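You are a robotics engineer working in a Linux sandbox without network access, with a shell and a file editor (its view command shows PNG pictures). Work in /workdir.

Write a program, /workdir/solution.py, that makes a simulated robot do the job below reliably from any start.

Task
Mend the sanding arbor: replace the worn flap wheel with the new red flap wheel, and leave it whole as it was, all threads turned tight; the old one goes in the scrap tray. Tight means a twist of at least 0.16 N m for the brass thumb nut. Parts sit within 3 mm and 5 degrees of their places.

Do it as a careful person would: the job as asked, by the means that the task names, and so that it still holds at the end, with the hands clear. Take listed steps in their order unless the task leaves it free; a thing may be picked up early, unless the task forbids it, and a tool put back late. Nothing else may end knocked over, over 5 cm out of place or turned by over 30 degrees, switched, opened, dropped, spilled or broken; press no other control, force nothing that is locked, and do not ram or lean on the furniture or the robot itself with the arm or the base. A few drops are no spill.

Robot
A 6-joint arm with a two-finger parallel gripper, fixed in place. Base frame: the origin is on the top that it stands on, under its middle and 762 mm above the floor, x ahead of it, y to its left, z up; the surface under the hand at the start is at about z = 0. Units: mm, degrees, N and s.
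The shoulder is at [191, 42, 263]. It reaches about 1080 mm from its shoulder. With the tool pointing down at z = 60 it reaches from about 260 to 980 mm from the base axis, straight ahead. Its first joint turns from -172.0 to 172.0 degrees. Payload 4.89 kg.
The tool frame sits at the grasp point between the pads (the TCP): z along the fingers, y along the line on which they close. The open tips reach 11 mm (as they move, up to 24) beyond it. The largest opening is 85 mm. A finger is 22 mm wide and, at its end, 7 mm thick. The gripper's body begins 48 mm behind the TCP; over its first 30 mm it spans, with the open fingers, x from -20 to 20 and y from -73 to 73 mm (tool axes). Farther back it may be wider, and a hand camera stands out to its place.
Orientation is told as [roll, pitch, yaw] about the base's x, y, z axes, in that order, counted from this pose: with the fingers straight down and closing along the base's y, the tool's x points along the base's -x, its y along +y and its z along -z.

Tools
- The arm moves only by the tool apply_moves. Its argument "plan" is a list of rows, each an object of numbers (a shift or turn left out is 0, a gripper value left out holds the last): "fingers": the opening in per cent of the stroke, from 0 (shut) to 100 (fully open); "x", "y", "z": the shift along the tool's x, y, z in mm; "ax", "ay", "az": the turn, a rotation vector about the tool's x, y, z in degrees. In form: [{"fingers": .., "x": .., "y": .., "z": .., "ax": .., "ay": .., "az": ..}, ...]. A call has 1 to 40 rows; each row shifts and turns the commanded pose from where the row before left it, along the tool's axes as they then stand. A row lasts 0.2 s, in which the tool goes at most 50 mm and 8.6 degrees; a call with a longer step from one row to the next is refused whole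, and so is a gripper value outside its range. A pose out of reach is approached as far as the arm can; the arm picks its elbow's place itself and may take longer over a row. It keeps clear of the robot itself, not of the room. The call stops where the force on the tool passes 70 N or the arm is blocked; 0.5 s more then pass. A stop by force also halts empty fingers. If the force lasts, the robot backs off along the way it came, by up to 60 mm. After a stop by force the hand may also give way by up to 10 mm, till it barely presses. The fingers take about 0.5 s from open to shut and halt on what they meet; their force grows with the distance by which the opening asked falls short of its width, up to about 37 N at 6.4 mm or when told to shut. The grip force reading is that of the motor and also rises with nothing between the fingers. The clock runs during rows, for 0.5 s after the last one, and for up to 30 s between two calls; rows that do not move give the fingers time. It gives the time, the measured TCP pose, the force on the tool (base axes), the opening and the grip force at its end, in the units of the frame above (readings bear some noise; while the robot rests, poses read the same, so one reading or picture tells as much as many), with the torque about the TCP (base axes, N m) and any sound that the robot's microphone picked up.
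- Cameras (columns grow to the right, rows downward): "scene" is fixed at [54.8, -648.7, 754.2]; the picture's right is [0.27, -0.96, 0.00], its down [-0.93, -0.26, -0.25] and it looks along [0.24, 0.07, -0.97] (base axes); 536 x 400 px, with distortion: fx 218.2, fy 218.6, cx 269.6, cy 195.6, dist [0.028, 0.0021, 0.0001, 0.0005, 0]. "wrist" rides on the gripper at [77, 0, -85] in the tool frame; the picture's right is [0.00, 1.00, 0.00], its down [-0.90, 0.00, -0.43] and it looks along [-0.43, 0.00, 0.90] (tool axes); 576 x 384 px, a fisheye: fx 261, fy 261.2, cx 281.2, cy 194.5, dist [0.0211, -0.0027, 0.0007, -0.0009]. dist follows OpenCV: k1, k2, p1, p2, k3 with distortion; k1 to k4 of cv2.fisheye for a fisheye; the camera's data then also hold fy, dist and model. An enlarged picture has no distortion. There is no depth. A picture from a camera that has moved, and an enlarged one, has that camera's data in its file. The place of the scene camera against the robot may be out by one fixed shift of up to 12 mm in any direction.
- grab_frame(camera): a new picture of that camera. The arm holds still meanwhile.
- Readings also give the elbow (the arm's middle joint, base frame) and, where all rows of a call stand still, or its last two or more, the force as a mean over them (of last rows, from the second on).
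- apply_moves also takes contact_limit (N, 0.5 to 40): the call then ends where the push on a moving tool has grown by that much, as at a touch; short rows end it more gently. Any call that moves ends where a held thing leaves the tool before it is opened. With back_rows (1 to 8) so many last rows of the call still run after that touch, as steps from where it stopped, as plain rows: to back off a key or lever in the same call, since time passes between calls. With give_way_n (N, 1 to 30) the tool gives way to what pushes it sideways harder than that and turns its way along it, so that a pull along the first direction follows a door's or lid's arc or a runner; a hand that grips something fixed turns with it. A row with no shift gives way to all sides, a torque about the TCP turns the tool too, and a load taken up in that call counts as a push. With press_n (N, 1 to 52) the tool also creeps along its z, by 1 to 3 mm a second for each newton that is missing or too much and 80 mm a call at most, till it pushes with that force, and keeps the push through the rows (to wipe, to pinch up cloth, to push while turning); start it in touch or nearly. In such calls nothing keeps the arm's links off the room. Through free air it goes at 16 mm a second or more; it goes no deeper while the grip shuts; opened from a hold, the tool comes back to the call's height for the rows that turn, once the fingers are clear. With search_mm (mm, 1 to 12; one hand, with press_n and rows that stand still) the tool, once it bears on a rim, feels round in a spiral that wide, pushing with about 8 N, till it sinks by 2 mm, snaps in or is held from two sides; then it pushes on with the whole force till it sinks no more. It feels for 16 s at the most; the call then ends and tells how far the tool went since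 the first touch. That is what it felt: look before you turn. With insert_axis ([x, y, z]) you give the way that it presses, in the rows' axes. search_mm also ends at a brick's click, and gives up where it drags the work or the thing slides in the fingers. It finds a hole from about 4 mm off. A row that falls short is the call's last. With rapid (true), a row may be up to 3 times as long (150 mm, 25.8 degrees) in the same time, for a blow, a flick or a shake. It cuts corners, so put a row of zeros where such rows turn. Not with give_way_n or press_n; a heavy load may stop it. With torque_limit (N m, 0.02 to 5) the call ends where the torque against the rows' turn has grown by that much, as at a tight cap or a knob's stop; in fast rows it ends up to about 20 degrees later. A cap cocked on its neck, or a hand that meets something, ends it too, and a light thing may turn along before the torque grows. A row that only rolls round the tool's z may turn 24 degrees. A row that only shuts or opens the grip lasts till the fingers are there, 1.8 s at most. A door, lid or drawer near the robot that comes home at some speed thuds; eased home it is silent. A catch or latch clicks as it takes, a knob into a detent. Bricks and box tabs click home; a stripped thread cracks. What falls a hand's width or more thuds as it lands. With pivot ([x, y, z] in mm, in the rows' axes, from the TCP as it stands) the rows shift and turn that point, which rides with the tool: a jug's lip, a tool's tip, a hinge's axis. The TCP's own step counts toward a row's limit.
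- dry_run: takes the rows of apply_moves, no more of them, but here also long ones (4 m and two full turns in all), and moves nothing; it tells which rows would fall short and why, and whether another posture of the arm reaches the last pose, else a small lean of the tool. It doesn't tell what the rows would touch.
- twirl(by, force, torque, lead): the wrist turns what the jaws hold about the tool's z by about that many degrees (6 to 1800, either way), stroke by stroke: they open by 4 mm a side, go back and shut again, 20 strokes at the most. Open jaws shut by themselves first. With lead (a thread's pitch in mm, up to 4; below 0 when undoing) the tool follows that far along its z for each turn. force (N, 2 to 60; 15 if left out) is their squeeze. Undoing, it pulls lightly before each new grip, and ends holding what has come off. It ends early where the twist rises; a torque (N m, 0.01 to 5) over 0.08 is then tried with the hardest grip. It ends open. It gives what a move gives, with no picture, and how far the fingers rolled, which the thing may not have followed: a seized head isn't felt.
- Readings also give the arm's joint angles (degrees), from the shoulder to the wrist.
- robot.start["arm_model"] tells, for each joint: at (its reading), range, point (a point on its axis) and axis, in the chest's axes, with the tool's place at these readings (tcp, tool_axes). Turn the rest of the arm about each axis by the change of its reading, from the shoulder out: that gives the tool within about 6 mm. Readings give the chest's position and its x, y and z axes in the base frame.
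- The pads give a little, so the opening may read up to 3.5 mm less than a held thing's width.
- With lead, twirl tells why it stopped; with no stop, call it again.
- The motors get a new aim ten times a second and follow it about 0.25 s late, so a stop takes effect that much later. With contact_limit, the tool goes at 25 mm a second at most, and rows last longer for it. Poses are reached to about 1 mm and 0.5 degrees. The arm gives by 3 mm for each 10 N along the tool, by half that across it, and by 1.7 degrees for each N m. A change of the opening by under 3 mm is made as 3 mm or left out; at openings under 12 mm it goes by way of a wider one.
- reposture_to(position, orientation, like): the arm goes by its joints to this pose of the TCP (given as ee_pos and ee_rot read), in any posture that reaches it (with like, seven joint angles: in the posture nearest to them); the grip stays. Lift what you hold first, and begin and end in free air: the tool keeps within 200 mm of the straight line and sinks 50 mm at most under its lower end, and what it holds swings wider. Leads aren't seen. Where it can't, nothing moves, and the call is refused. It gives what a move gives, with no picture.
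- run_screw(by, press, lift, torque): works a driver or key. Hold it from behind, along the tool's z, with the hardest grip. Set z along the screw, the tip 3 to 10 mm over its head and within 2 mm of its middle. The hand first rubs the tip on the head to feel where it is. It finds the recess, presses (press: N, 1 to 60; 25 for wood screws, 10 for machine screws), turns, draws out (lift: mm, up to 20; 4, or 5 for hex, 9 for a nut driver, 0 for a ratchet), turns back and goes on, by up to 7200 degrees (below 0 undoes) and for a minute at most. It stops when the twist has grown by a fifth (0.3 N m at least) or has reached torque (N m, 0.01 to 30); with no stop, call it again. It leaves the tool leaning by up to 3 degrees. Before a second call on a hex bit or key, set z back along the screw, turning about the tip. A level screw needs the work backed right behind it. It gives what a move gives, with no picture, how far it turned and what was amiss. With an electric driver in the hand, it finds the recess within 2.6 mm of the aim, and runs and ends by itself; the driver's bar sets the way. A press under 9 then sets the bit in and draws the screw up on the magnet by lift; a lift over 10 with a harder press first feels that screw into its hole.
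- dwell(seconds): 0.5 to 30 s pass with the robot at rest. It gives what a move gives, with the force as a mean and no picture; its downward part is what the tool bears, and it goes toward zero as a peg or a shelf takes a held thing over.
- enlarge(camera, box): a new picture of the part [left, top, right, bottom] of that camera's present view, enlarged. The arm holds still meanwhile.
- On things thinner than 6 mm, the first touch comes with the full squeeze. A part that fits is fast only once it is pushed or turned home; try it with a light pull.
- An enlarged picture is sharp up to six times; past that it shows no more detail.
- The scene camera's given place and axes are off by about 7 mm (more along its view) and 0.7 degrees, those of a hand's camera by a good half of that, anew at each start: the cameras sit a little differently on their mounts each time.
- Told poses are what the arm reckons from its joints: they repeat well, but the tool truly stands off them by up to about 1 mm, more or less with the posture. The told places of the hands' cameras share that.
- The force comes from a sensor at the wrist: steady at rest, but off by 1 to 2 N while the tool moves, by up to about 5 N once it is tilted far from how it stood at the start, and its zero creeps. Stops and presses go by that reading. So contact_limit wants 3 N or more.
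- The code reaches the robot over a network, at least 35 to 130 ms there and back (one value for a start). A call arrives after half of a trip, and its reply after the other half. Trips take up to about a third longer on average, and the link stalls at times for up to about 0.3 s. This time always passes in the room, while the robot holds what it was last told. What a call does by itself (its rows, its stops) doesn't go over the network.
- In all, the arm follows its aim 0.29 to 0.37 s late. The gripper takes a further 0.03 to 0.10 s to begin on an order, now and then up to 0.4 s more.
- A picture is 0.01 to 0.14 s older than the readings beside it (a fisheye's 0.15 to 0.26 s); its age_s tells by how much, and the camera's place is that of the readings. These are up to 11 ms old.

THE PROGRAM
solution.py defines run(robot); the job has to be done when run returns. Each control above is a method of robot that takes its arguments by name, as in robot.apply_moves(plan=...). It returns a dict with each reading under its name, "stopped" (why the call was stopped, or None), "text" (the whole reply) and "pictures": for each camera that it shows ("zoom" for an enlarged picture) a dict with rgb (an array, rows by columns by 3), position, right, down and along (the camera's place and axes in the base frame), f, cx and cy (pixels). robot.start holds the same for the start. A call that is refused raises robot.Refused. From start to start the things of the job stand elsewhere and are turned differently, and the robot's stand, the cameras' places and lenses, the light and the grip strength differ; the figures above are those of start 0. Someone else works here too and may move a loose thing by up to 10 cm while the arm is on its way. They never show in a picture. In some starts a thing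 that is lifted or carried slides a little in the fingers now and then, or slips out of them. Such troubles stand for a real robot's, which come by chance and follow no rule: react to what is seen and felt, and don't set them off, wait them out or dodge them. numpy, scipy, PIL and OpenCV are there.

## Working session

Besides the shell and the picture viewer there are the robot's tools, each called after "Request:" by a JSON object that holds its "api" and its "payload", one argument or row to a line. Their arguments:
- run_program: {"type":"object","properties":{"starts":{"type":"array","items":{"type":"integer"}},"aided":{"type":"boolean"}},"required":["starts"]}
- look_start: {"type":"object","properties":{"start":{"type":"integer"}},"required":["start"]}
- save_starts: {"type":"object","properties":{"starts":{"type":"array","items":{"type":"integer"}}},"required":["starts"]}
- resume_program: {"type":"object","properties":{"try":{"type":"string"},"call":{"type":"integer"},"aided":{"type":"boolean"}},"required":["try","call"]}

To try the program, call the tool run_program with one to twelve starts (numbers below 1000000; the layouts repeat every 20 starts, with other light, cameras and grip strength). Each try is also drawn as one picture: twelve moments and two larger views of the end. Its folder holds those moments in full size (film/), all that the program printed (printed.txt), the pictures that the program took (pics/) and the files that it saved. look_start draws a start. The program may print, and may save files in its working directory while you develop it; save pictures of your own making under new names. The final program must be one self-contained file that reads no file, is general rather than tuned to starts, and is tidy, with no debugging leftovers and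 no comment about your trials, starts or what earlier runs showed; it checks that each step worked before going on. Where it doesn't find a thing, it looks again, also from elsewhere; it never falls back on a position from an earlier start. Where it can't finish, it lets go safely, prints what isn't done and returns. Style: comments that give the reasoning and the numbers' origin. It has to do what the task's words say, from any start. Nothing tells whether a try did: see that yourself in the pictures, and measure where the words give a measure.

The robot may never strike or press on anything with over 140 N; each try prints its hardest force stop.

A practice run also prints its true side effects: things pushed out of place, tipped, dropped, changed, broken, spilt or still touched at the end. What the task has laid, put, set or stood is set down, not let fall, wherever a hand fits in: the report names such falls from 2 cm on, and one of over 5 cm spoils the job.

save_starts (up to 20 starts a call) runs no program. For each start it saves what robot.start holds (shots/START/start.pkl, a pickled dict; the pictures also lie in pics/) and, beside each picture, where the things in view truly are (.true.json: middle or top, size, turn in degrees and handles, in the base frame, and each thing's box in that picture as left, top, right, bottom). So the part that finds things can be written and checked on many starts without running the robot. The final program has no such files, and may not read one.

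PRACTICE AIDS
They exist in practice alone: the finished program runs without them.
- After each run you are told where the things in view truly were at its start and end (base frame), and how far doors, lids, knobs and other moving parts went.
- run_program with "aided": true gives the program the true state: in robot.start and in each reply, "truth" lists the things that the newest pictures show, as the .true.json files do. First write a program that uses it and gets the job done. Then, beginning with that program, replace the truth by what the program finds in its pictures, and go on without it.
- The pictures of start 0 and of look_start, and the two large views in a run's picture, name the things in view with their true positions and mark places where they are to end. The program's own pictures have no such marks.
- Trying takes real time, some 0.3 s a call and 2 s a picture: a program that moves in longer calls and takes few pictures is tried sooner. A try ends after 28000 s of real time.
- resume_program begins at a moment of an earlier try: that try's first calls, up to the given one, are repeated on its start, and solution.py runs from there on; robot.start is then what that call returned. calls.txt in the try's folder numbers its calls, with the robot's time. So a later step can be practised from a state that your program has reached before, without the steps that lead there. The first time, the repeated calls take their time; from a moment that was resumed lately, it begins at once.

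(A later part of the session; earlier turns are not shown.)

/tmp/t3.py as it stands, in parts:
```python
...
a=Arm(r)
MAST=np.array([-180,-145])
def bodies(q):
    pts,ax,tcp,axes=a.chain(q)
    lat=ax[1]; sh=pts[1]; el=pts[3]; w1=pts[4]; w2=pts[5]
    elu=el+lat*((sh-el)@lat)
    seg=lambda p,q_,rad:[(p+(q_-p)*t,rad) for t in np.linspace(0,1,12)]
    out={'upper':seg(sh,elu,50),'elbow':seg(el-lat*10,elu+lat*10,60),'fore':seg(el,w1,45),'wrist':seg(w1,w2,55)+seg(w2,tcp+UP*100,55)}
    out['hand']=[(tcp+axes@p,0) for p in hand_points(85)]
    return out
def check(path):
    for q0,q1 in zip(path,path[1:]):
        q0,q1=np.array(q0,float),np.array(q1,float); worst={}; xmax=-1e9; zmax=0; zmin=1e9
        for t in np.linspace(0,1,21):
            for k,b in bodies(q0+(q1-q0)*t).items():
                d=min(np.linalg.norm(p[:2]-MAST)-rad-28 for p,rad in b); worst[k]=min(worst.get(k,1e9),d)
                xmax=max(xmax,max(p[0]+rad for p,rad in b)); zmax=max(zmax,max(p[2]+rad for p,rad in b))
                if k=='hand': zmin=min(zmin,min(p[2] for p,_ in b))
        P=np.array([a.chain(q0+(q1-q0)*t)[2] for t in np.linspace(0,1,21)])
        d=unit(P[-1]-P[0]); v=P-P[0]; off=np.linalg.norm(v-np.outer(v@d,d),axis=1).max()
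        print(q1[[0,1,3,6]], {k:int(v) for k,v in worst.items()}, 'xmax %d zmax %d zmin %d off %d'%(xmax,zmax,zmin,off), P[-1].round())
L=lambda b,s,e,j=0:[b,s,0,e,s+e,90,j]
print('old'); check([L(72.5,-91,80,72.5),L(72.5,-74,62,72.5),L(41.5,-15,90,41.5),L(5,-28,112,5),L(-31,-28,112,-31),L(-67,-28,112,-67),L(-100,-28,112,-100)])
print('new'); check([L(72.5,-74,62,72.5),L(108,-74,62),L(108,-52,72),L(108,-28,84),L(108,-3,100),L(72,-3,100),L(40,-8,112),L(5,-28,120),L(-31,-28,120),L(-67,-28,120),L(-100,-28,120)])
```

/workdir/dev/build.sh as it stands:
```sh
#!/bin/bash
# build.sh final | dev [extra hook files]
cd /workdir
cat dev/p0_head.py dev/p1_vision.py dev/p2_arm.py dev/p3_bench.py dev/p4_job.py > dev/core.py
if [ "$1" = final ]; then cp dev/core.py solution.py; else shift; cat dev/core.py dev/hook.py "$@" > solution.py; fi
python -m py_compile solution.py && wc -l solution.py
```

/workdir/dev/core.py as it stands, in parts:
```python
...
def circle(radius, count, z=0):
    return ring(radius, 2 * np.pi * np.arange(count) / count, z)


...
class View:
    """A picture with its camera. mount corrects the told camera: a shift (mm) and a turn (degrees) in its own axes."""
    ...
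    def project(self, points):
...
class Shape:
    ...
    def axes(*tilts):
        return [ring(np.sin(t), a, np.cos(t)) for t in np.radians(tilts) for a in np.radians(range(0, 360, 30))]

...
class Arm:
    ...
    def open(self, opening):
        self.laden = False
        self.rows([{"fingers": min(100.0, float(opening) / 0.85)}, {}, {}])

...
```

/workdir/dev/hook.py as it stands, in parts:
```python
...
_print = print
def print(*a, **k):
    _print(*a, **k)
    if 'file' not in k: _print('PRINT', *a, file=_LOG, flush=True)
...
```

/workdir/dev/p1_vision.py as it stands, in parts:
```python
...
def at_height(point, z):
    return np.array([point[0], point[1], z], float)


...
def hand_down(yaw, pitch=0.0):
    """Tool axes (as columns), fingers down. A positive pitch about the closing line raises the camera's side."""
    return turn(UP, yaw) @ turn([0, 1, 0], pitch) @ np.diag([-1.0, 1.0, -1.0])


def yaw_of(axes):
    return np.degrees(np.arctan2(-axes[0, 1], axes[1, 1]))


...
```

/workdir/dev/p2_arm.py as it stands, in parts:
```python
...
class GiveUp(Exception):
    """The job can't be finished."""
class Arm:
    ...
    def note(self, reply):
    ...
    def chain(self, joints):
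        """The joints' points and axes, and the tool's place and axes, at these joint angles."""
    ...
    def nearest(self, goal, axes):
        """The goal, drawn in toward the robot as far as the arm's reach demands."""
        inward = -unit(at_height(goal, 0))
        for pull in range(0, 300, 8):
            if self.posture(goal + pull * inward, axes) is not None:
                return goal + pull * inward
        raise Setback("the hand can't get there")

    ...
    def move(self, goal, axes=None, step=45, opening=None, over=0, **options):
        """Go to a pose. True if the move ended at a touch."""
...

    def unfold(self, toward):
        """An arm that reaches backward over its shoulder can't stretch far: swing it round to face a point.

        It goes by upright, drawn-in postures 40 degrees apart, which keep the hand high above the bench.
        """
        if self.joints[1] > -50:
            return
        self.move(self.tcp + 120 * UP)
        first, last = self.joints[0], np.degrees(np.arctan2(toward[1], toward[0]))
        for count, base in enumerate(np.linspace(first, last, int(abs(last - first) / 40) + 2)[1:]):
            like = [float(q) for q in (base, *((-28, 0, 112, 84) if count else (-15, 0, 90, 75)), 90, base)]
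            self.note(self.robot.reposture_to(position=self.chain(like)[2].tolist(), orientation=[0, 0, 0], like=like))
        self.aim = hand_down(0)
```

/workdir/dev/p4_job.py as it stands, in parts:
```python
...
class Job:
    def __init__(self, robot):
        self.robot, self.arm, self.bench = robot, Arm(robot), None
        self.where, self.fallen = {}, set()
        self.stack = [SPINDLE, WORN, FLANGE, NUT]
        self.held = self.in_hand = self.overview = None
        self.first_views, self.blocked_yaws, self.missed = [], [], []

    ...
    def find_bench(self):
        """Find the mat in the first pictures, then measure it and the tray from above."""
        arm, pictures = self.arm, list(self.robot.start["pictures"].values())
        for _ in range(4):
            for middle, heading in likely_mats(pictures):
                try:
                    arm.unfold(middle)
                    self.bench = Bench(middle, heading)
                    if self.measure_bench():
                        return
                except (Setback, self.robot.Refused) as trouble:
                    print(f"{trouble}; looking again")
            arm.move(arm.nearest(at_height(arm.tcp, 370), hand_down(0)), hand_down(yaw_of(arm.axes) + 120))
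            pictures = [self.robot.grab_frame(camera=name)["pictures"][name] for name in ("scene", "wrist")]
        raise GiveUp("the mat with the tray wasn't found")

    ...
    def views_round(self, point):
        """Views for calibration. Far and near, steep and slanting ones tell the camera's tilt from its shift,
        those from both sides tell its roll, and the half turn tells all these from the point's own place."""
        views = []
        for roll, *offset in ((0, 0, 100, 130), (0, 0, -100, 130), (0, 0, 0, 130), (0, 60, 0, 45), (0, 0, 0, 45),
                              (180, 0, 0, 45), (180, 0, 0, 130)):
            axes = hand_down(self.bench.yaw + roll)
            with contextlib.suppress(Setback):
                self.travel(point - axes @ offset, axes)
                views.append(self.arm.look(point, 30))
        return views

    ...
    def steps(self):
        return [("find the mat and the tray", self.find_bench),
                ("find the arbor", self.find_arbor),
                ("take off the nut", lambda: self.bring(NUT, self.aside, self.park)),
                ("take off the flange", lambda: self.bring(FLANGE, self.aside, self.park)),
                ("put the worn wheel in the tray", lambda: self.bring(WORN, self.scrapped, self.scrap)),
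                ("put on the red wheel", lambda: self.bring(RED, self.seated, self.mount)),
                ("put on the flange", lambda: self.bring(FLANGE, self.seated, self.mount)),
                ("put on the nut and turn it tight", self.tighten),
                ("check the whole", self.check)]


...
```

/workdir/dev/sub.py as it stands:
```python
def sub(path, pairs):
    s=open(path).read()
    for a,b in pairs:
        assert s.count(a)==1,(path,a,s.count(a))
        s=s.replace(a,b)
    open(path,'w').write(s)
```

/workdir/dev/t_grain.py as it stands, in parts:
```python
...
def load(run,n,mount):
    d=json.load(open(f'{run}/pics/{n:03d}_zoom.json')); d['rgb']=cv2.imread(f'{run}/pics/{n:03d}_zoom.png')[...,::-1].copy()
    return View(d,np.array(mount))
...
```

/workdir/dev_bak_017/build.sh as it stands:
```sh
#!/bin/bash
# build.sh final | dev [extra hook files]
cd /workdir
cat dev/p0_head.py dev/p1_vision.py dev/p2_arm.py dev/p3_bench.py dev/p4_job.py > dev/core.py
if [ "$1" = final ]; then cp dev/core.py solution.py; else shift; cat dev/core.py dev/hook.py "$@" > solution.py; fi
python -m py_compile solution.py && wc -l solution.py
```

View /tmp/m.png

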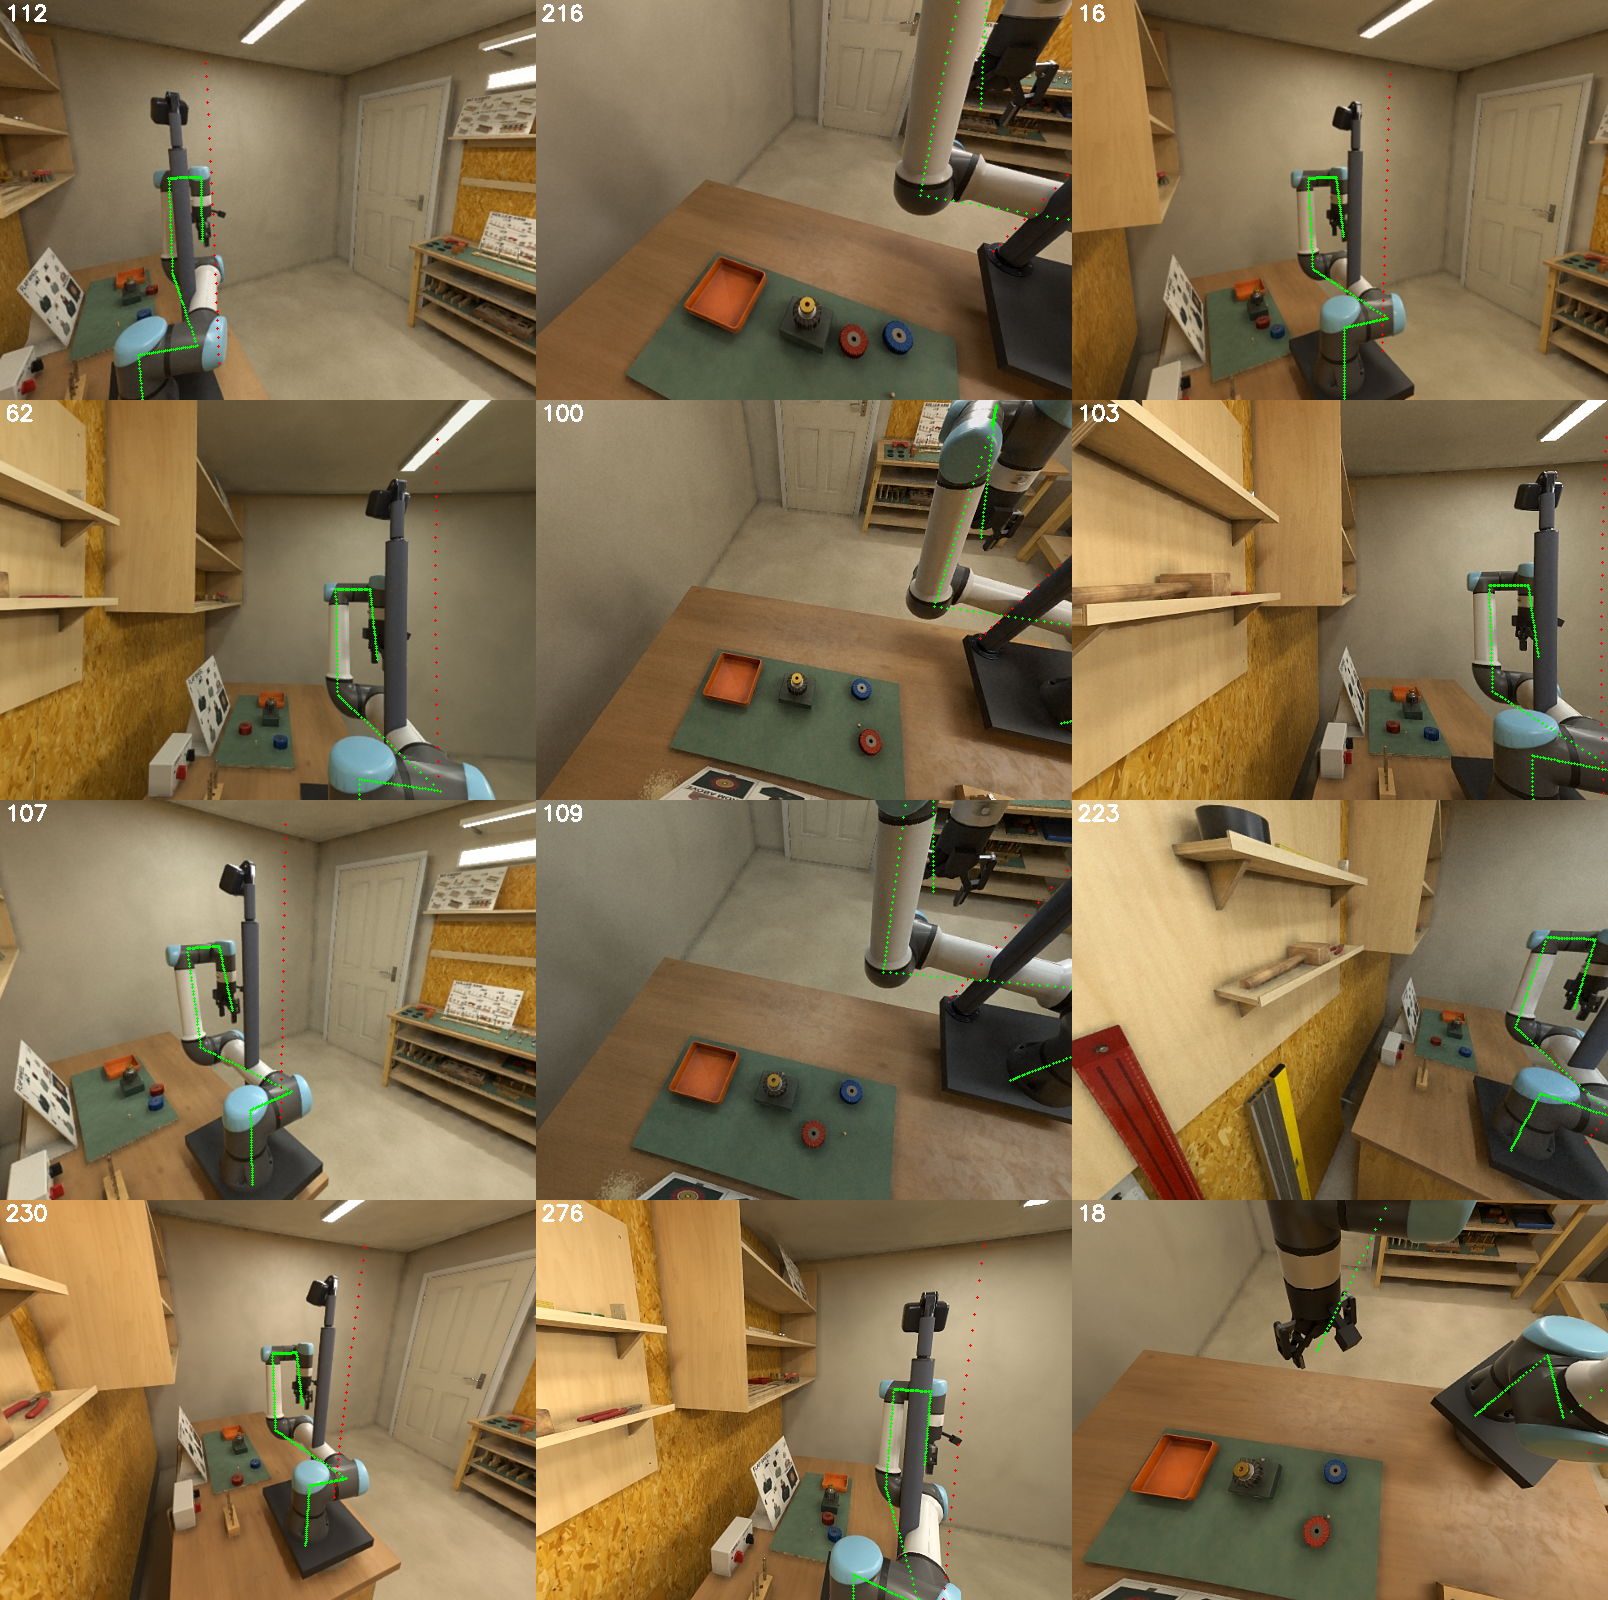

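```bash
cd /workdir && cat > /tmp/t5.py <<'E'
import pickle, sys, numpy as np, cv2
sys.path.insert(0,'dev')
from core import *
from scipy.optimize import least_squares
obs={112:[(178,150),(187,290)],16:[(284,150),(282,280)],62:[(398,140),(396,320)],103:[(476,135),(474,300)],107:[(250,122),(252,255)],230:[(328,128),(319,240)],276:[(387,158),(374,350)],216:[(476,262),(520,200)],100:[(459,243),(500,195)],109:[(426,210),(470,150)]}
V={n:View(pickle.load(open(f'shots/{n}/start.pkl','rb'))['pictures']['scene']) for n in obs}
items=[(n,p) for n in obs for p in obs[n]]
def res(x):
    return np.concatenate([V[n].project(np.array([x[0],x[1],z]))-p for (n,p),z in zip(items,x[2:])])
s=least_squares(res,np.r_[-100,-150,[400]*len(items)])
print(s.x.round()); print(res(s.x).round(1))
E
python /tmp/t5.py
```

```text
[ -89. -182.  757.  295.  761.  292.  763.  286.  769.  318.  742.  293.
  760.  305.  765.  198.   96.  271.  112.  299.   97.  321.]
[-1.3  0.1 -0.8  0.   2.9  0.   3.6  0.  -6.9 -0.  -4.   0.1  4.7  0.1
  5.7 -0.   3.  -0.1  3.4 -0.1 -1.4 -0.1 -1.5 -0.1 -1.3 -0.1 -3.3 -0.2
 -7.7 -7.9  2.2  2.3  0.2  0.3  7.2  8.9 -6.9 -6.7  0.3  0.3]
```

```bash
cd /workdir && cat > /tmp/t6.py <<'E'
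import pickle, sys, numpy as np, cv2
sys.path.insert(0,'dev')
from core import *
import os
ims=[]
ns=sorted(int(n) for n in os.listdir('shots'))
for n in ns:
    s=pickle.load(open(f'shots/{n}/start.pkl','rb')); v=View(s['pictures']['scene'])
    P=np.linspace([-89,-182,20.],[-89,-182,900.],23)
    ok=((P-v.eye)@v.axes[:,2])>50
    uv=v.project(P[ok]); inside=(uv>0).all(1)&(uv<[536,400]).all(1)
    if inside.sum()<6: continue
    im=np.ascontiguousarray(v.rgb[...,::-1])
    for u in uv[inside]: cv2.circle(im,tuple(int(x) for x in u),1,(0,0,255),-1)
    c=np.clip(uv[inside].mean(0)[0],80,456).astype(int); im=im[:,c-80:c+80].copy()
    cv2.putText(im,str(n),(5,20),0,0.7,(255,255,255),2); ims.append(im)
print(len(ims)); ims=ims[:30]; ims+= [ims[0]*0]*(-len(ims)%10)
cv2.imwrite('/tmp/m.png',np.vstack([np.hstack(ims[i:i+10]) for i in range(0,len(ims),10)]))
E
python /tmp/t6.py
```

```text
40
```

View /tmp/m.png

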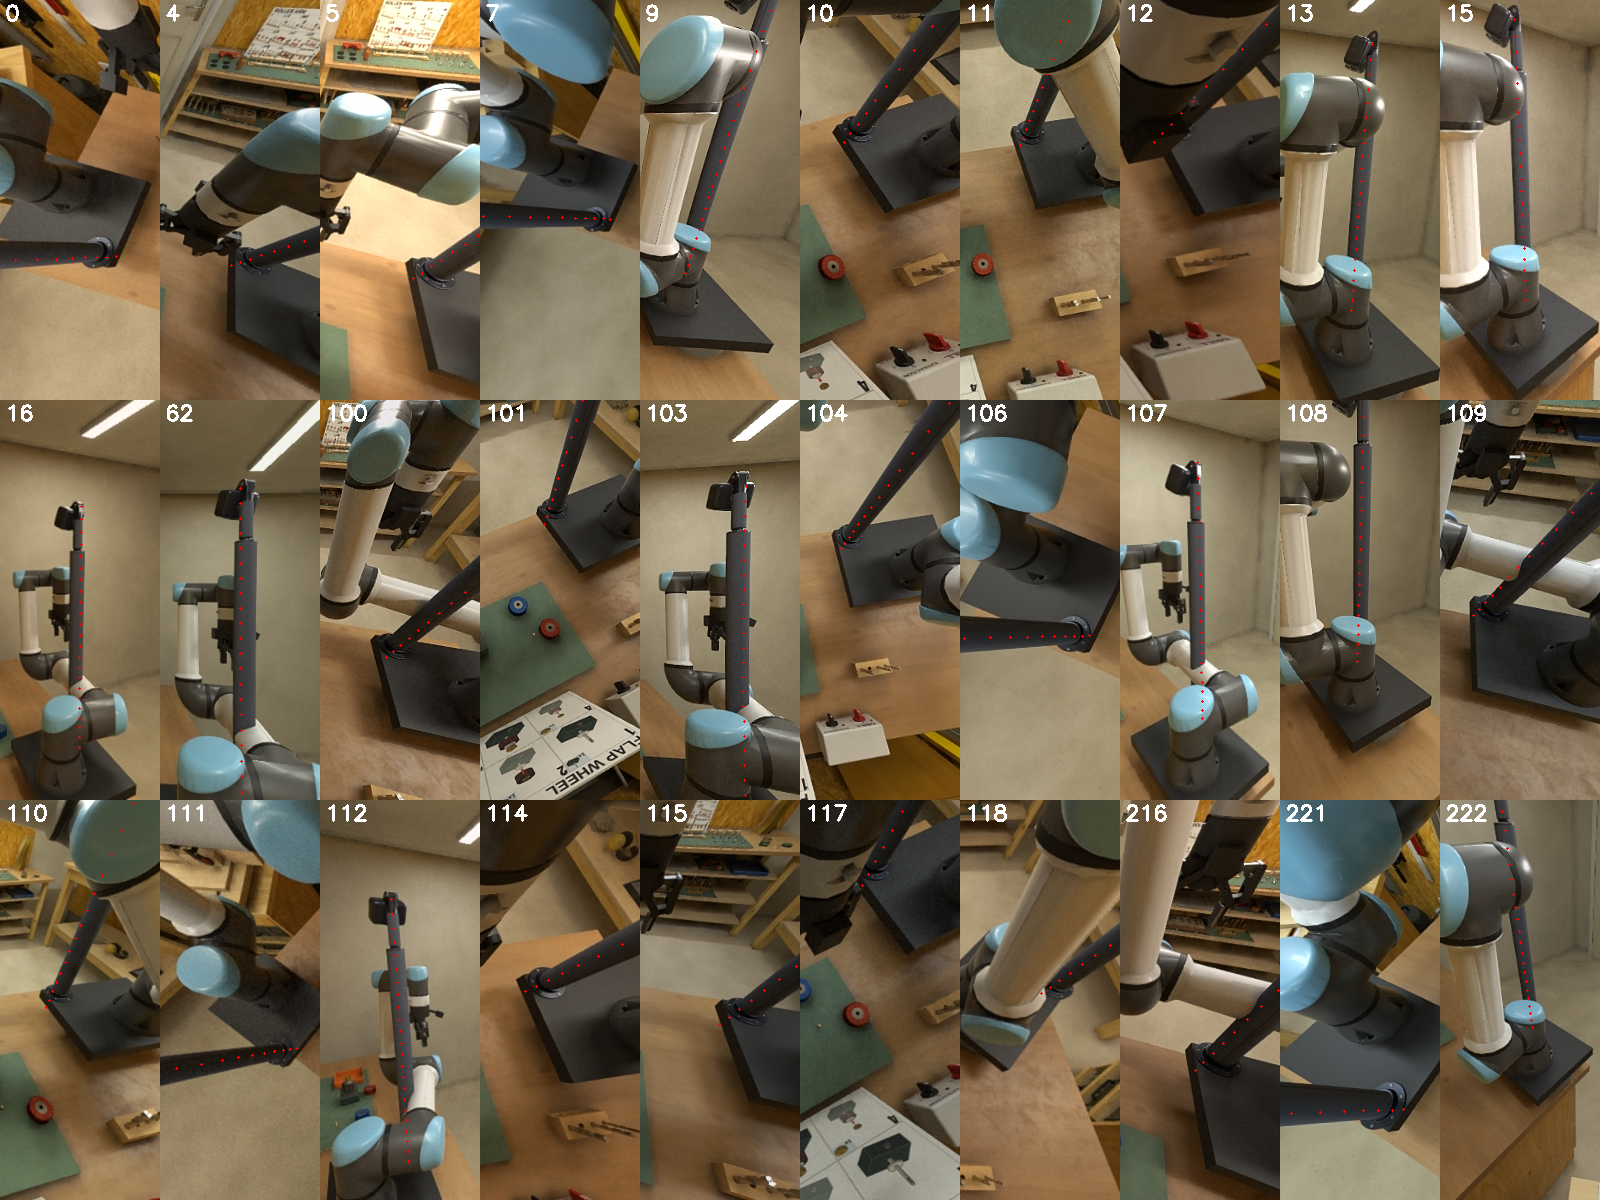

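```bash
cd /workdir && python - <<'E'
s=open('/tmp/t3.py').read()
s=s.replace("MAST=np.array([-180,-145])","MAST=np.array([-89,-182])")
s=s.replace("d=min(np.linalg.norm(p[:2]-MAST)-rad-28 for p,rad in b)","d=min(min(np.linalg.norm(p[:2]-MAST)-rad-28, np.hypot(max(np.linalg.norm(p[:2]-MAST-[25,-10])-60,0), max(abs(p[2]-845)-60,0))-rad) for p,rad in b)")
s=s.replace("'wrist':seg(w1,w2,55)","'wrist':seg(w1-(w2-w1)*0.1,w2,55)")
s=s[:s.index("print('new')")]+"""
print('new'); check([L(72.5,-91,80,72.5),L(35,-80,68,50),L(-10,-74,62,25),L(-55,-74,62),L(-55,-52,85),L(-55,-28,112)])
print('new'); check([L(84,-91,82,84),L(35,-80,68,50),L(-10,-74,62,25),L(-55,-74,62),L(-55,-52,85),L(-55,-28,112)])
print('new2'); check([L(84,-91,82,84),L(20,-80,70,0),L(-55,-80,70),L(-55,-52,85),L(-55,-28,112)])
print('blocked'); check([[27.4,-62.8,0,87.9,45.4,112.5,100.2]]*2)
"""
open('/tmp/t3.py','w').write(s)
E
python /tmp/t3.py 2>&1 | grep -v Warn
```

```text
  return np.asarray(v, float) / np.linalg.norm(v)
old
[ 72.5 -74.   62.   72.5] {'upper': -27, 'elbow': 102, 'fore': 133, 'wrist': 95, 'hand': 66} xmax 0 zmax 821 zmin 387 off 4 [-185. -332.  521.]
[ 41.5 -15.   90.   41.5] {'upper': -27, 'elbow': -81, 'fore': -64, 'wrist': -69, 'hand': -8} xmax 319 zmax 958 zmin 510 off 168 [247. 344. 533.]
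[  5. -28. 112.   5.] {'upper': 135, 'elbow': 25, 'fore': 47, 'wrist': 276, 'hand': 417} xmax 397 zmax 832 zmin 426 off 17 [337. 159. 437.]
[-31. -28. 112. -31.] {'upper': 228, 'elbow': 80, 'fore': 102, 'wrist': 205, 'hand': 353} xmax 439 zmax 737 zmin 426 off 15 [378. -35. 437.]
[-67. -28. 112. -67.] {'upper': 284, 'elbow': 194, 'fore': 131, 'wrist': 115, 'hand': 246} xmax 437 zmax 737 zmin 426 off 15 [ 297. -215.  437.]
[-100.  -28.  112. -100.] {'upper': 247, 'elbow': 282, 'fore': 49, 'wrist': 27, 'hand': 126} xmax 356 zmax 737 zmin 426 off 13 [ 142. -309.  437.]
new
[ 35. -80.  68.  50.] {'upper': -25, 'elbow': 99, 'fore': 115, 'wrist': 104, 'hand': 83} xmax 30 zmax 778 zmin 387 off 24 [-345. -120.  478.]
[-10. -74.  62.  25.] {'upper': 123, 'elbow': 113, 'fore': 131, 'wrist': 180, 'hand': 169} xmax 133 zmax 821 zmin 467 off 32 [-301.  200.  521.]
[-55. -74.  62.   0.] {'upper': 264, 'elbow': 268, 'fore': 288, 'wrist': 336, 'hand': 338} xmax 222 zmax 821 zmin 510 off 31 [-54. 396. 521.]
[-55. -52.  85.   0.] {'upper': 291, 'elbow': 368, 'fore': 196, 'wrist': 177, 'hand': 236} xmax 234 zmax 914 zmin 510 off 32 [157.  94. 611.]
[-55. -28. 112.   0.] {'upper': 291, 'elbow': 257, 'fore': 113, 'wrist': 91, 'hand': 225} xmax 413 zmax 911 zmin 426 off 36 [ 336. -161.  437.]
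new
[ 35. -80.  68.  50.] {'upper': -68, 'elbow': 99, 'fore': 114, 'wrist': 95, 'hand': 70} xmax 78 zmax 778 zmin 390 off 38 [-345. -120.  478.]
[-10. -74.  62.  25.] {'upper': 123, 'elbow': 113, 'fore': 131, 'wrist': 180, 'hand': 169} xmax 133 zmax 821 zmin 467 off 32 [-301.  200.  521.]
[-55. -74.  62.   0.] {'upper': 264, 'elbow': 268, 'fore': 288, 'wrist': 336, 'hand': 338} xmax 222 zmax 821 zmin 510 off 31 [-54. 396. 521.]
[-55. -52.  85.   0.] {'upper': 291, 'elbow': 368, 'fore': 196, 'wrist': 177, 'hand': 236} xmax 234 zmax 914 zmin 510 off 32 [157.  94. 611.]
[-55. -28. 112.   0.] {'upper': 291, 'elbow': 257, 'fore': 113, 'wrist': 91, 'hand': 225} xmax 413 zmax 911 zmin 426 off 36 [ 336. -161.  437.]
new2
[ 20. -80.  70.   0.] {'upper': -68, 'elbow': 100, 'fore': 115, 'wrist': 92, 'hand': 70} xmax 78 zmax 780 zmin 390 off 63 [-349.   -6.  481.]
[-55. -80.  70.   0.] {'upper': 180, 'elbow': 157, 'fore': 177, 'wrist': 223, 'hand': 211} xmax 222 zmax 780 zmin 470 off 84 [-52. 393. 481.]
[-55. -52.  85.   0.] {'upper': 291, 'elbow': 368, 'fore': 196, 'wrist': 177, 'hand': 236} xmax 234 zmax 911 zmin 470 off 32 [157.  94. 611.]
[-55. -28. 112.   0.] {'upper': 291, 'elbow': 257, 'fore': 113, 'wrist': 91, 'hand': 225} xmax 413 zmax 911 zmin 426 off 36 [ 336. -161.  437.]
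blocked
Traceback (most recent call last):
  File "/tmp/t3.py", line 34, in <module>
    print('blocked'); check([[27.4,-62.8,0,87.9,45.4,112.5,100.2]]*2)
                      ~~~~~^^^^^^^^^^^^^^^^^^^^^^^^^^^^^^^^^^^^^^^^^^
  File "/tmp/t3.py", line 27, in check
    print(q1[[0,1,3,6]], {k:int(v) for k,v in worst.items()}, 'xmax %d zmax %d zmin %d off %d'%(xmax,zmax,zmin,off), P[-1].round())
                                                              ~~~~~~~~~~~~~~~~~~~~~~~~~~~~~~~~^~~~~~~~~~~~~~~~~~~~~
ValueError: cannot convert float NaN to integer
```

```bash
cd /workdir && cp -r dev dev_bak_043 && python - <<'E'
import sys; sys.path.insert(0,'dev')
from sub import sub
s=open('dev/p2_arm.py').read()
i=s.index("    def unfold(self, toward):")
s=s[:i]+'''    def unfold(self):
        """An arm that is hooked backward round the robot's mast can't stretch far: bring it to the front.

        It swings away from the mast, behind the robot, and only then goes over the top, to end drawn in. By the
        arm's model these short steps keep elbow, wrist and hand 70 mm off the mast, so they need no detour.
        """
        if self.joints[1] > -50:
            return
        for base, shoulder, elbow in ((35, -80, 68), (-10, -74, 62), (-55, -74, 62), (-55, -52, 85), (-55, -28, 112)):
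            like = [base, shoulder, 0, elbow, shoulder + elbow, 90, 0]
            *_, tcp, axes = self.chain(like)
            self.note(self.robot.reposture_to(position=tcp.tolist(), orientation=[0, 0, yaw_of(axes)], like=like))
            self.aim = hand_down(yaw_of(axes))
            if self.stopped:
                raise GiveUp(self.stopped)
'''
open('dev/p2_arm.py','w').write(s)
sub('dev/p4_job.py',[("""                try:
                    arm.unfold(middle)
                    self.bench""","""                try:
                    self.bench"""),
("""            arm.move(arm.nearest(at_height(arm.tcp, 370), hand_down(0)), hand_down(yaw_of(arm.axes) + 120))
""","""            with contextlib.suppress(Setback):
                arm.move(arm.nearest(at_height(arm.tcp, 370), hand_down(0)), hand_down(yaw_of(arm.axes) + 120))
"""),
("""        return [("find the mat and the tray", self.find_bench),
""","""        return [("bring the arm to the front", self.arm.unfold),
                ("find the mat and the tray", self.find_bench),
""")])
E
grep -n "def yaw_of" -A4 dev/p1_vision.py
cat > dev/h_unf.py <<'E'

_steps = Job.steps
Job.steps = lambda s: _steps(s)[:2]
_run2 = run
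def run(robot):
    _run2(robot)
    _print(''.join(l[:75] + '\n' for l in open('log.txt') if 'repos' in l), _S['job'].arm.joints)
E
dev/build.sh dev dev/h_unf.py
```

```text
65:def yaw_of(axes):
66-    return np.degrees(np.arctan2(-axes[0, 1], axes[1, 1]))
67-
68-
69-def pitched(axes):
1617 solution.py
```

Request:
{"api": "run_program", "payload": {
  "starts": [216,112,223,16,100,62],
  "aided": true
}}

```text
start 216: the program ran to its end; ended at 16 s after 8 calls; force stops 0; side effects: none; picture: runs/044_start216/film.png
truly, at the start (base frame, mm): red flap wheel middle [191.0, -467.0, 27.0], turned -156.0 degrees; clamping flange middle [195.0, -570.0, 111.0], turned -90.0 degrees; brass thumb nut middle [195.0, -570.0, 125.0], turned -90.0 degrees; worn flap wheel middle [195.0, -570.0, 89.0], turned -90.0 degrees; scrap tray top [195.0, -775.0, 16.0], turned -90.0 degrees
truly, at the end (base frame, mm): red flap wheel middle [191.0, -467.0, 27.0], turned -156.0 degrees; clamping flange middle [195.0, -570.0, 111.0], turned -90.0 degrees; brass thumb nut middle [195.0, -570.0, 125.0], turned -90.0 degrees; worn flap wheel middle [195.0, -570.0, 89.0], turned -90.0 degrees; scrap tray top [195.0, -775.0, 16.0], turned -90.0 degrees; arbor holder middle [195.0, -570.0, 69.0], turned -90.0 degrees; flap wheel board middle [250.0, -570.0, 15.0], turned -90.0 degrees; blue flap wheel middle [150.0, -380.0, 27.0], turned -90.0 degrees; flap wheel leaflet middle [489.0, -570.0, 143.0], turned -90.0 degrees; scrap tray middle [195.0, -775.0, 30.0], turned -90.0 degrees
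truly, parts that move: drill power switch turns from 0 (shut) to 90 (open) degrees: 0 at the start, 0 to 0 on the way, 0 at the end; extraction switch turns from 0 (shut) to 90 (open) degrees: 0 at the start, 0 to 0 on the way, 0 at the end
The arbor has the red wheel, its nut is tight, and the worn wheel lies in the tray.
1 2.4 repos unfold<run [-344.9 -119.3 477.8] [-0.1 0.2 35.1] F [-0.5 -0.1 0
2 5.1 repos unfold<run [-301.2 198.6 521.3] [0.1 0.0 -9.8] F [0.5 0.3 0.0] 
3 7.8 repos unfold<run [-54.4 395.6 521.0] [0.0 0.1 -55.0] F [-0.7 0.0 -0.1
4 9.8 repos unfold<run [156.6 94.0 611.2] [0.0 0.2 -55.0] F [0.2 0.3 0.1] M
5 12.6 repos unfold<run [336.4 -161.0 437.3] [0.0 0.1 -55.0] F [0.0 0.5 0.0
 [-90.   13.1   0.   92.4 105.8  89.8 -90.1]

start 112: the program ran to its end; ended at 16 s after 8 calls; force stops 0; side effects: none; picture: runs/044_start112/film.png
truly, at the start (base frame, mm): red flap wheel middle [3.0, -732.0, 27.0], turned 8.0 degrees; clamping flange middle [95.0, -720.0, 111.0], turned -90.0 degrees; brass thumb nut middle [95.0, -720.0, 125.0], turned -90.0 degrees; worn flap wheel middle [95.0, -720.0, 89.0], turned -90.0 degrees; scrap tray top [95.0, -925.0, 16.0], turned -90.0 degrees
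truly, at the end (base frame, mm): red flap wheel middle [3.0, -732.0, 27.0], turned 8.0 degrees; clamping flange middle [95.0, -720.0, 111.0], turned -90.0 degrees; brass thumb nut middle [95.0, -720.0, 125.0], turned -90.0 degrees; worn flap wheel middle [95.0, -720.0, 89.0], turned -90.0 degrees; scrap tray top [95.0, -925.0, 16.0], turned -90.0 degrees; arbor holder middle [95.0, -720.0, 69.0], turned -90.0 degrees; flap wheel board middle [150.0, -720.0, 15.0], turned -90.0 degrees; blue flap wheel middle [50.0, -530.0, 27.0], turned -90.0 degrees; flap wheel leaflet middle [389.0, -720.0, 143.0], turned -90.0 degrees; scrap tray middle [95.0, -925.0, 30.0], turned -90.0 degrees; plywood strip middle [451.0, -779.0, 576.0], turned -92.0 degrees
truly, parts that move: drill power switch turns from 0 (shut) to 90 (open) degrees: 0 at the start, 0 to 0 on the way, 0 at the end
The arbor has the red wheel, its nut is tight, and the worn wheel lies in the tray.
1 2.3 repos unfold<run [-344.5 -119.5 477.8] [-0.2 -0.2 35.1] F [0.1 -0.5 -
2 5.1 repos unfold<run [-301.2 199.1 521.3] [0.1 -0.2 -10.1] F [-0.4 -0.4 -
3 7.8 repos unfold<run [-54.9 395.9 521.3] [0.1 -0.1 -54.9] F [-0.7 -0.1 -0
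4 9.6 repos unfold<run [156.4 93.8 611.1] [0.0 0.2 -54.9] F [0.6 0.2 0.0] M
5 12.4 repos unfold<run [335.6 -160.2 436.8] [0.1 -0.1 -54.9] F [0.0 0.4 0.
 [-97.8  31.9   0.   65.7  97.7  90.4 -97.8]

start 223: the program ran to its end; ended at 15 s after 8 calls; force stops 0; side effects: none; picture: runs/044_start223/film.png
truly, at the start (base frame, mm): red flap wheel middle [298.0, -518.0, 27.0], turned -30.0 degrees; clamping flange middle [195.0, -670.0, 111.0], turned -90.0 degrees; brass thumb nut middle [195.0, -670.0, 125.0], turned -90.0 degrees; worn flap wheel middle [195.0, -670.0, 89.0], turned -90.0 degrees; scrap tray top [195.0, -875.0, 16.0], turned -90.0 degrees
truly, at the end (base frame, mm): red flap wheel middle [298.0, -518.0, 27.0], turned -30.0 degrees; clamping flange middle [195.0, -670.0, 111.0], turned -90.0 degrees; brass thumb nut middle [195.0, -670.0, 125.0], turned -90.0 degrees; worn flap wheel middle [195.0, -670.0, 89.0], turned -90.0 degrees; scrap tray top [195.0, -875.0, 16.0], turned -90.0 degrees; arbor holder middle [195.0, -670.0, 69.0], turned -90.0 degrees; flap wheel board middle [250.0, -670.0, 15.0], turned -90.0 degrees; blue flap wheel middle [150.0, -480.0, 27.0], turned -90.0 degrees; flap wheel leaflet middle [493.0, -686.0, 143.0], turned -90.0 degrees; scrap tray middle [195.0, -875.0, 30.0], turned -90.0 degrees
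truly, parts that move: drill power switch turns from 0 (shut) to 90 (open) degrees: 0 at the start, 0 to 0 on the way, 0 at the end
The arbor has the red wheel, its nut is tight, and the worn wheel lies in the tray.
1 2.5 repos unfold<run [-345.0 -119.4 478.3] [0.0 0.2 35.1] F [0.3 -0.6 0.2
2 5.2 repos unfold<run [-302.0 198.6 521.0] [0.1 0.1 -10.0] F [0.0 0.2 -0.2
3 6.9 repos unfold<run [-54.1 395.3 521.4] [-0.3 -0.1 -54.9] F [-0.5 0.6 -0
4 8.7 repos unfold<run [157.4 93.0 611.6] [0.1 0.3 -54.8] F [0.3 -0.3 -0.1]
5 11.7 repos unfold<run [335.9 -160.9 437.4] [0.1 0.0 -54.8] F [0.0 0.1 -0.
 [-89.2  23.9   0.   77.7 101.7  90.  -89.1]

start 16: the program ran to its end; ended at 16 s after 8 calls; force stops 0; side effects: none; picture: runs/044_start16/film.png
truly, at the start (base frame, mm): red flap wheel middle [191.0, -467.0, 27.0], turned -156.0 degrees; clamping flange middle [195.0, -570.0, 111.0], turned -90.0 degrees; brass thumb nut middle [195.0, -570.0, 125.0], turned -90.0 degrees; worn flap wheel middle [195.0, -570.0, 89.0], turned -90.0 degrees; scrap tray top [195.0, -775.0, 16.0], turned -90.0 degrees
truly, at the end (base frame, mm): red flap wheel middle [191.0, -467.0, 27.0], turned -156.0 degrees; clamping flange middle [195.0, -570.0, 111.0], turned -90.0 degrees; brass thumb nut middle [195.0, -570.0, 125.0], turned -90.0 degrees; worn flap wheel middle [195.0, -570.0, 89.0], turned -90.0 degrees; scrap tray top [195.0, -775.0, 16.0], turned -90.0 degrees; arbor holder middle [195.0, -570.0, 69.0], turned -90.0 degrees; flap wheel board middle [250.0, -570.0, 15.0], turned -90.0 degrees; flap wheel leaflet middle [489.0, -570.0, 143.0], turned -90.0 degrees; blue flap wheel middle [150.0, -380.0, 27.0], turned -90.0 degrees; scrap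 tray middle [195.0, -775.0, 30.0], turned -90.0 degrees; plywood strip middle [552.0, -636.0, 576.0], turned -91.0 degrees
truly, parts that move: drill power switch turns from 0 (shut) to 90 (open) degrees: 0 at the start, 0 to 0 on the way, 0 at the end; extraction switch turns from 0 (shut) to 90 (open) degrees: 0 at the start, 0 to 0 on the way, 0 at the end
The arbor has the red wheel, its nut is tight, and the worn wheel lies in the tray.
1 2.5 repos unfold<run [-344.6 -119.3 478.2] [0.1 0.0 35.0] F [0.4 -0.6 0.2
2 5.2 repos unfold<run [-301.8 198.6 521.7] [-0.1 0.0 -9.9] F [0.6 -0.2 -0.
3 7.8 repos unfold<run [-55.3 396.2 521.8] [0.0 0.0 -55.0] F [0.1 0.0 0.1] 
4 9.6 repos unfold<run [156.0 94.2 610.9] [-0.1 0.3 -55.0] F [0.2 0.1 0.2] 
5 12.4 repos unfold<run [335.3 -160.5 437.3] [0.0 0.0 -55.0] F [0.2 0.6 0.2
 [-87.9  12.7   0.   92.9 105.5  90.  -88. ]

start 100: the program ran to its end; ended at 17 s after 8 calls; force stops 0; side effects: none; picture: runs/044_start100/film.png
truly, at the start (base frame, mm): red flap wheel middle [235.0, -500.0, 27.0], turned 171.0 degrees; clamping flange middle [145.0, -720.0, 111.0], turned -90.0 degrees; brass thumb nut middle [145.0, -720.0, 125.0], turned -90.0 degrees; worn flap wheel middle [145.0, -720.0, 89.0], turned -90.0 degrees; scrap tray top [145.0, -925.0, 16.0], turned -90.0 degrees
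truly, at the end (base frame, mm): red flap wheel middle [235.0, -500.0, 27.0], turned 171.0 degrees; clamping flange middle [145.0, -720.0, 111.0], turned -90.0 degrees; brass thumb nut middle [145.0, -720.0, 125.0], turned -90.0 degrees; worn flap wheel middle [145.0, -720.0, 89.0], turned -90.0 degrees; scrap tray top [145.0, -925.0, 16.0], turned -90.0 degrees; arbor holder middle [145.0, -720.0, 69.0], turned -90.0 degrees; flap wheel board middle [200.0, -720.0, 15.0], turned -90.0 degrees; blue flap wheel middle [100.0, -530.0, 27.0], turned -90.0 degrees; scrap tray middle [145.0, -925.0, 30.0], turned -90.0 degrees; flap wheel leaflet middle [444.0, -703.0, 143.0], turned -91.0 degrees
truly, parts that move: drill power switch turns from 0 (shut) to 90 (open) degrees: 0 at the start, 0 to 0 on the way, 0 at the end
The arbor has the red wheel, its nut is tight, and the worn wheel lies in the tray.
1 2.4 repos unfold<run [-344.9 -119.4 478.4] [0.0 0.2 35.1] F [-0.5 -0.2 -0
2 5.2 repos unfold<run [-300.5 198.4 522.3] [0.0 0.0 -9.9] F [0.0 0.2 -0.5]
3 8.0 repos unfold<run [-54.9 396.5 521.8] [0.0 -0.1 -54.8] F [0.0 -0.4 -0.
4 10.0 repos unfold<run [156.5 93.8 611.2] [0.0 0.0 -54.8] F [0.0 -0.2 -0.2
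5 12.9 repos unfold<run [336.4 -160.8 437.4] [0.0 -0.1 -54.9] F [-0.7 0.1 -
 [-94.   32.5   0.   64.9  97.3  90.1 -93.7]

start 62: the program ran to its end; ended at 14 s after 8 calls; force stops 0; side effects: none; picture: runs/044_start62/film.png
truly, at the start (base frame, mm): red flap wheel middle [356.0, -620.0, 27.0], turned 122.0 degrees; clamping flange middle [245.0, -720.0, 111.0], turned -90.0 degrees; brass thumb nut middle [245.0, -720.0, 125.0], turned -90.0 degrees; worn flap wheel middle [245.0, -720.0, 89.0], turned -90.0 degrees; scrap tray top [245.0, -925.0, 16.0], turned -90.0 degrees
truly, at the end (base frame, mm): red flap wheel middle [356.0, -620.0, 27.0], turned 122.0 degrees; clamping flange middle [245.0, -720.0, 111.0], turned -90.0 degrees; brass thumb nut middle [245.0, -720.0, 125.0], turned -90.0 degrees; worn flap wheel middle [245.0, -720.0, 89.0], turned -90.0 degrees; scrap tray top [245.0, -925.0, 16.0], turned -90.0 degrees; arbor holder middle [245.0, -720.0, 69.0], turned -90.0 degrees; flap wheel board middle [300.0, -720.0, 15.0], turned -90.0 degrees; blue flap wheel middle [200.0, -530.0, 27.0], turned -90.0 degrees; flap wheel leaflet middle [544.0, -676.0, 143.0], turned -89.0 degrees; scrap tray middle [245.0, -925.0, 30.0], turned -90.0 degrees; plywood strip middle [598.0, -803.0, 576.0], turned -90.0 degrees
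The arbor has the red wheel, its nut is tight, and the worn wheel lies in the tray.
1 2.5 repos unfold<run [-344.9 -119.7 478.3] [0.0 0.1 34.9] F [-0.2 -0.3 -0
2 4.2 repos unfold<run [-300.4 199.9 521.9] [0.0 0.1 -9.9] F [-0.1 -0.1 -0.
3 6.1 repos unfold<run [-53.3 396.7 521.8] [0.2 0.0 -55.2] F [-0.6 -0.8 0.2
4 8.0 repos unfold<run [157.7 93.8 611.7] [0.0 0.1 -55.1] F [-0.3 0.0 0.0] 
5 9.9 repos unfold<run [336.8 -161.3 438.0] [0.0 0.1 -55.0] F [0.4 0.0 0.9]
 [-86.   32.4   0.   65.   97.4  89.9 -85.8]
```

```bash
cd /workdir && cat > /tmp/t7.py <<'E'
import pickle, sys, numpy as np, cv2
sys.path.insert(0,'dev')
from core import *
from scipy.optimize import least_squares
for n,px,z in ((276,(208,218),555),(276,(133,212),555),(276,(131,131),None),(62,(167,212),555),(62,(106,212),555),(103,(270,204),555),(16,(88,218),555),(230,(145,189),555),(223,(312,152),555)):
    if z is None: continue
    v=View(pickle.load(open(f'shots/{n}/start.pkl','rb'))['pictures']['scene'])
    s=least_squares(lambda x: v.project(np.array([x[0],x[1],z]))-px,[500,-300.]); print(n,px,s.x.round())
E
python /tmp/t7.py; cat runs/044_start112/calls.txt; cat runs/044_start62/calls.txt
```

```text
276 (208, 218) [ 459. -225.]
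276 (133, 212) [ 785. -235.]
62 (167, 212) [ 621. -416.]
62 (106, 212) [ 847. -418.]
103 (270, 204) [ 546. -702.]
16 (88, 218) [ 511. -361.]
230 (145, 189) [ 540. -345.]
223 (312, 152) [ 623. -377.]
1 2.3 s reposture_to
2 5.1 s reposture_to
3 7.8 s reposture_to
4 9.6 s reposture_to
5 12.4 s reposture_to
6 12.5 s dry_run
7 16.4 s apply_moves
8 16.4 s grab_frame
1 2.5 s reposture_to
2 4.2 s reposture_to
3 6.1 s reposture_to
4 8.0 s reposture_to
5 9.9 s reposture_to
6 10.0 s dry_run
7 13.7 s apply_moves
8 13.8 s grab_frame
```

```bash
cd /workdir && dev/build.sh dev
```

```text
1610 solution.py
```

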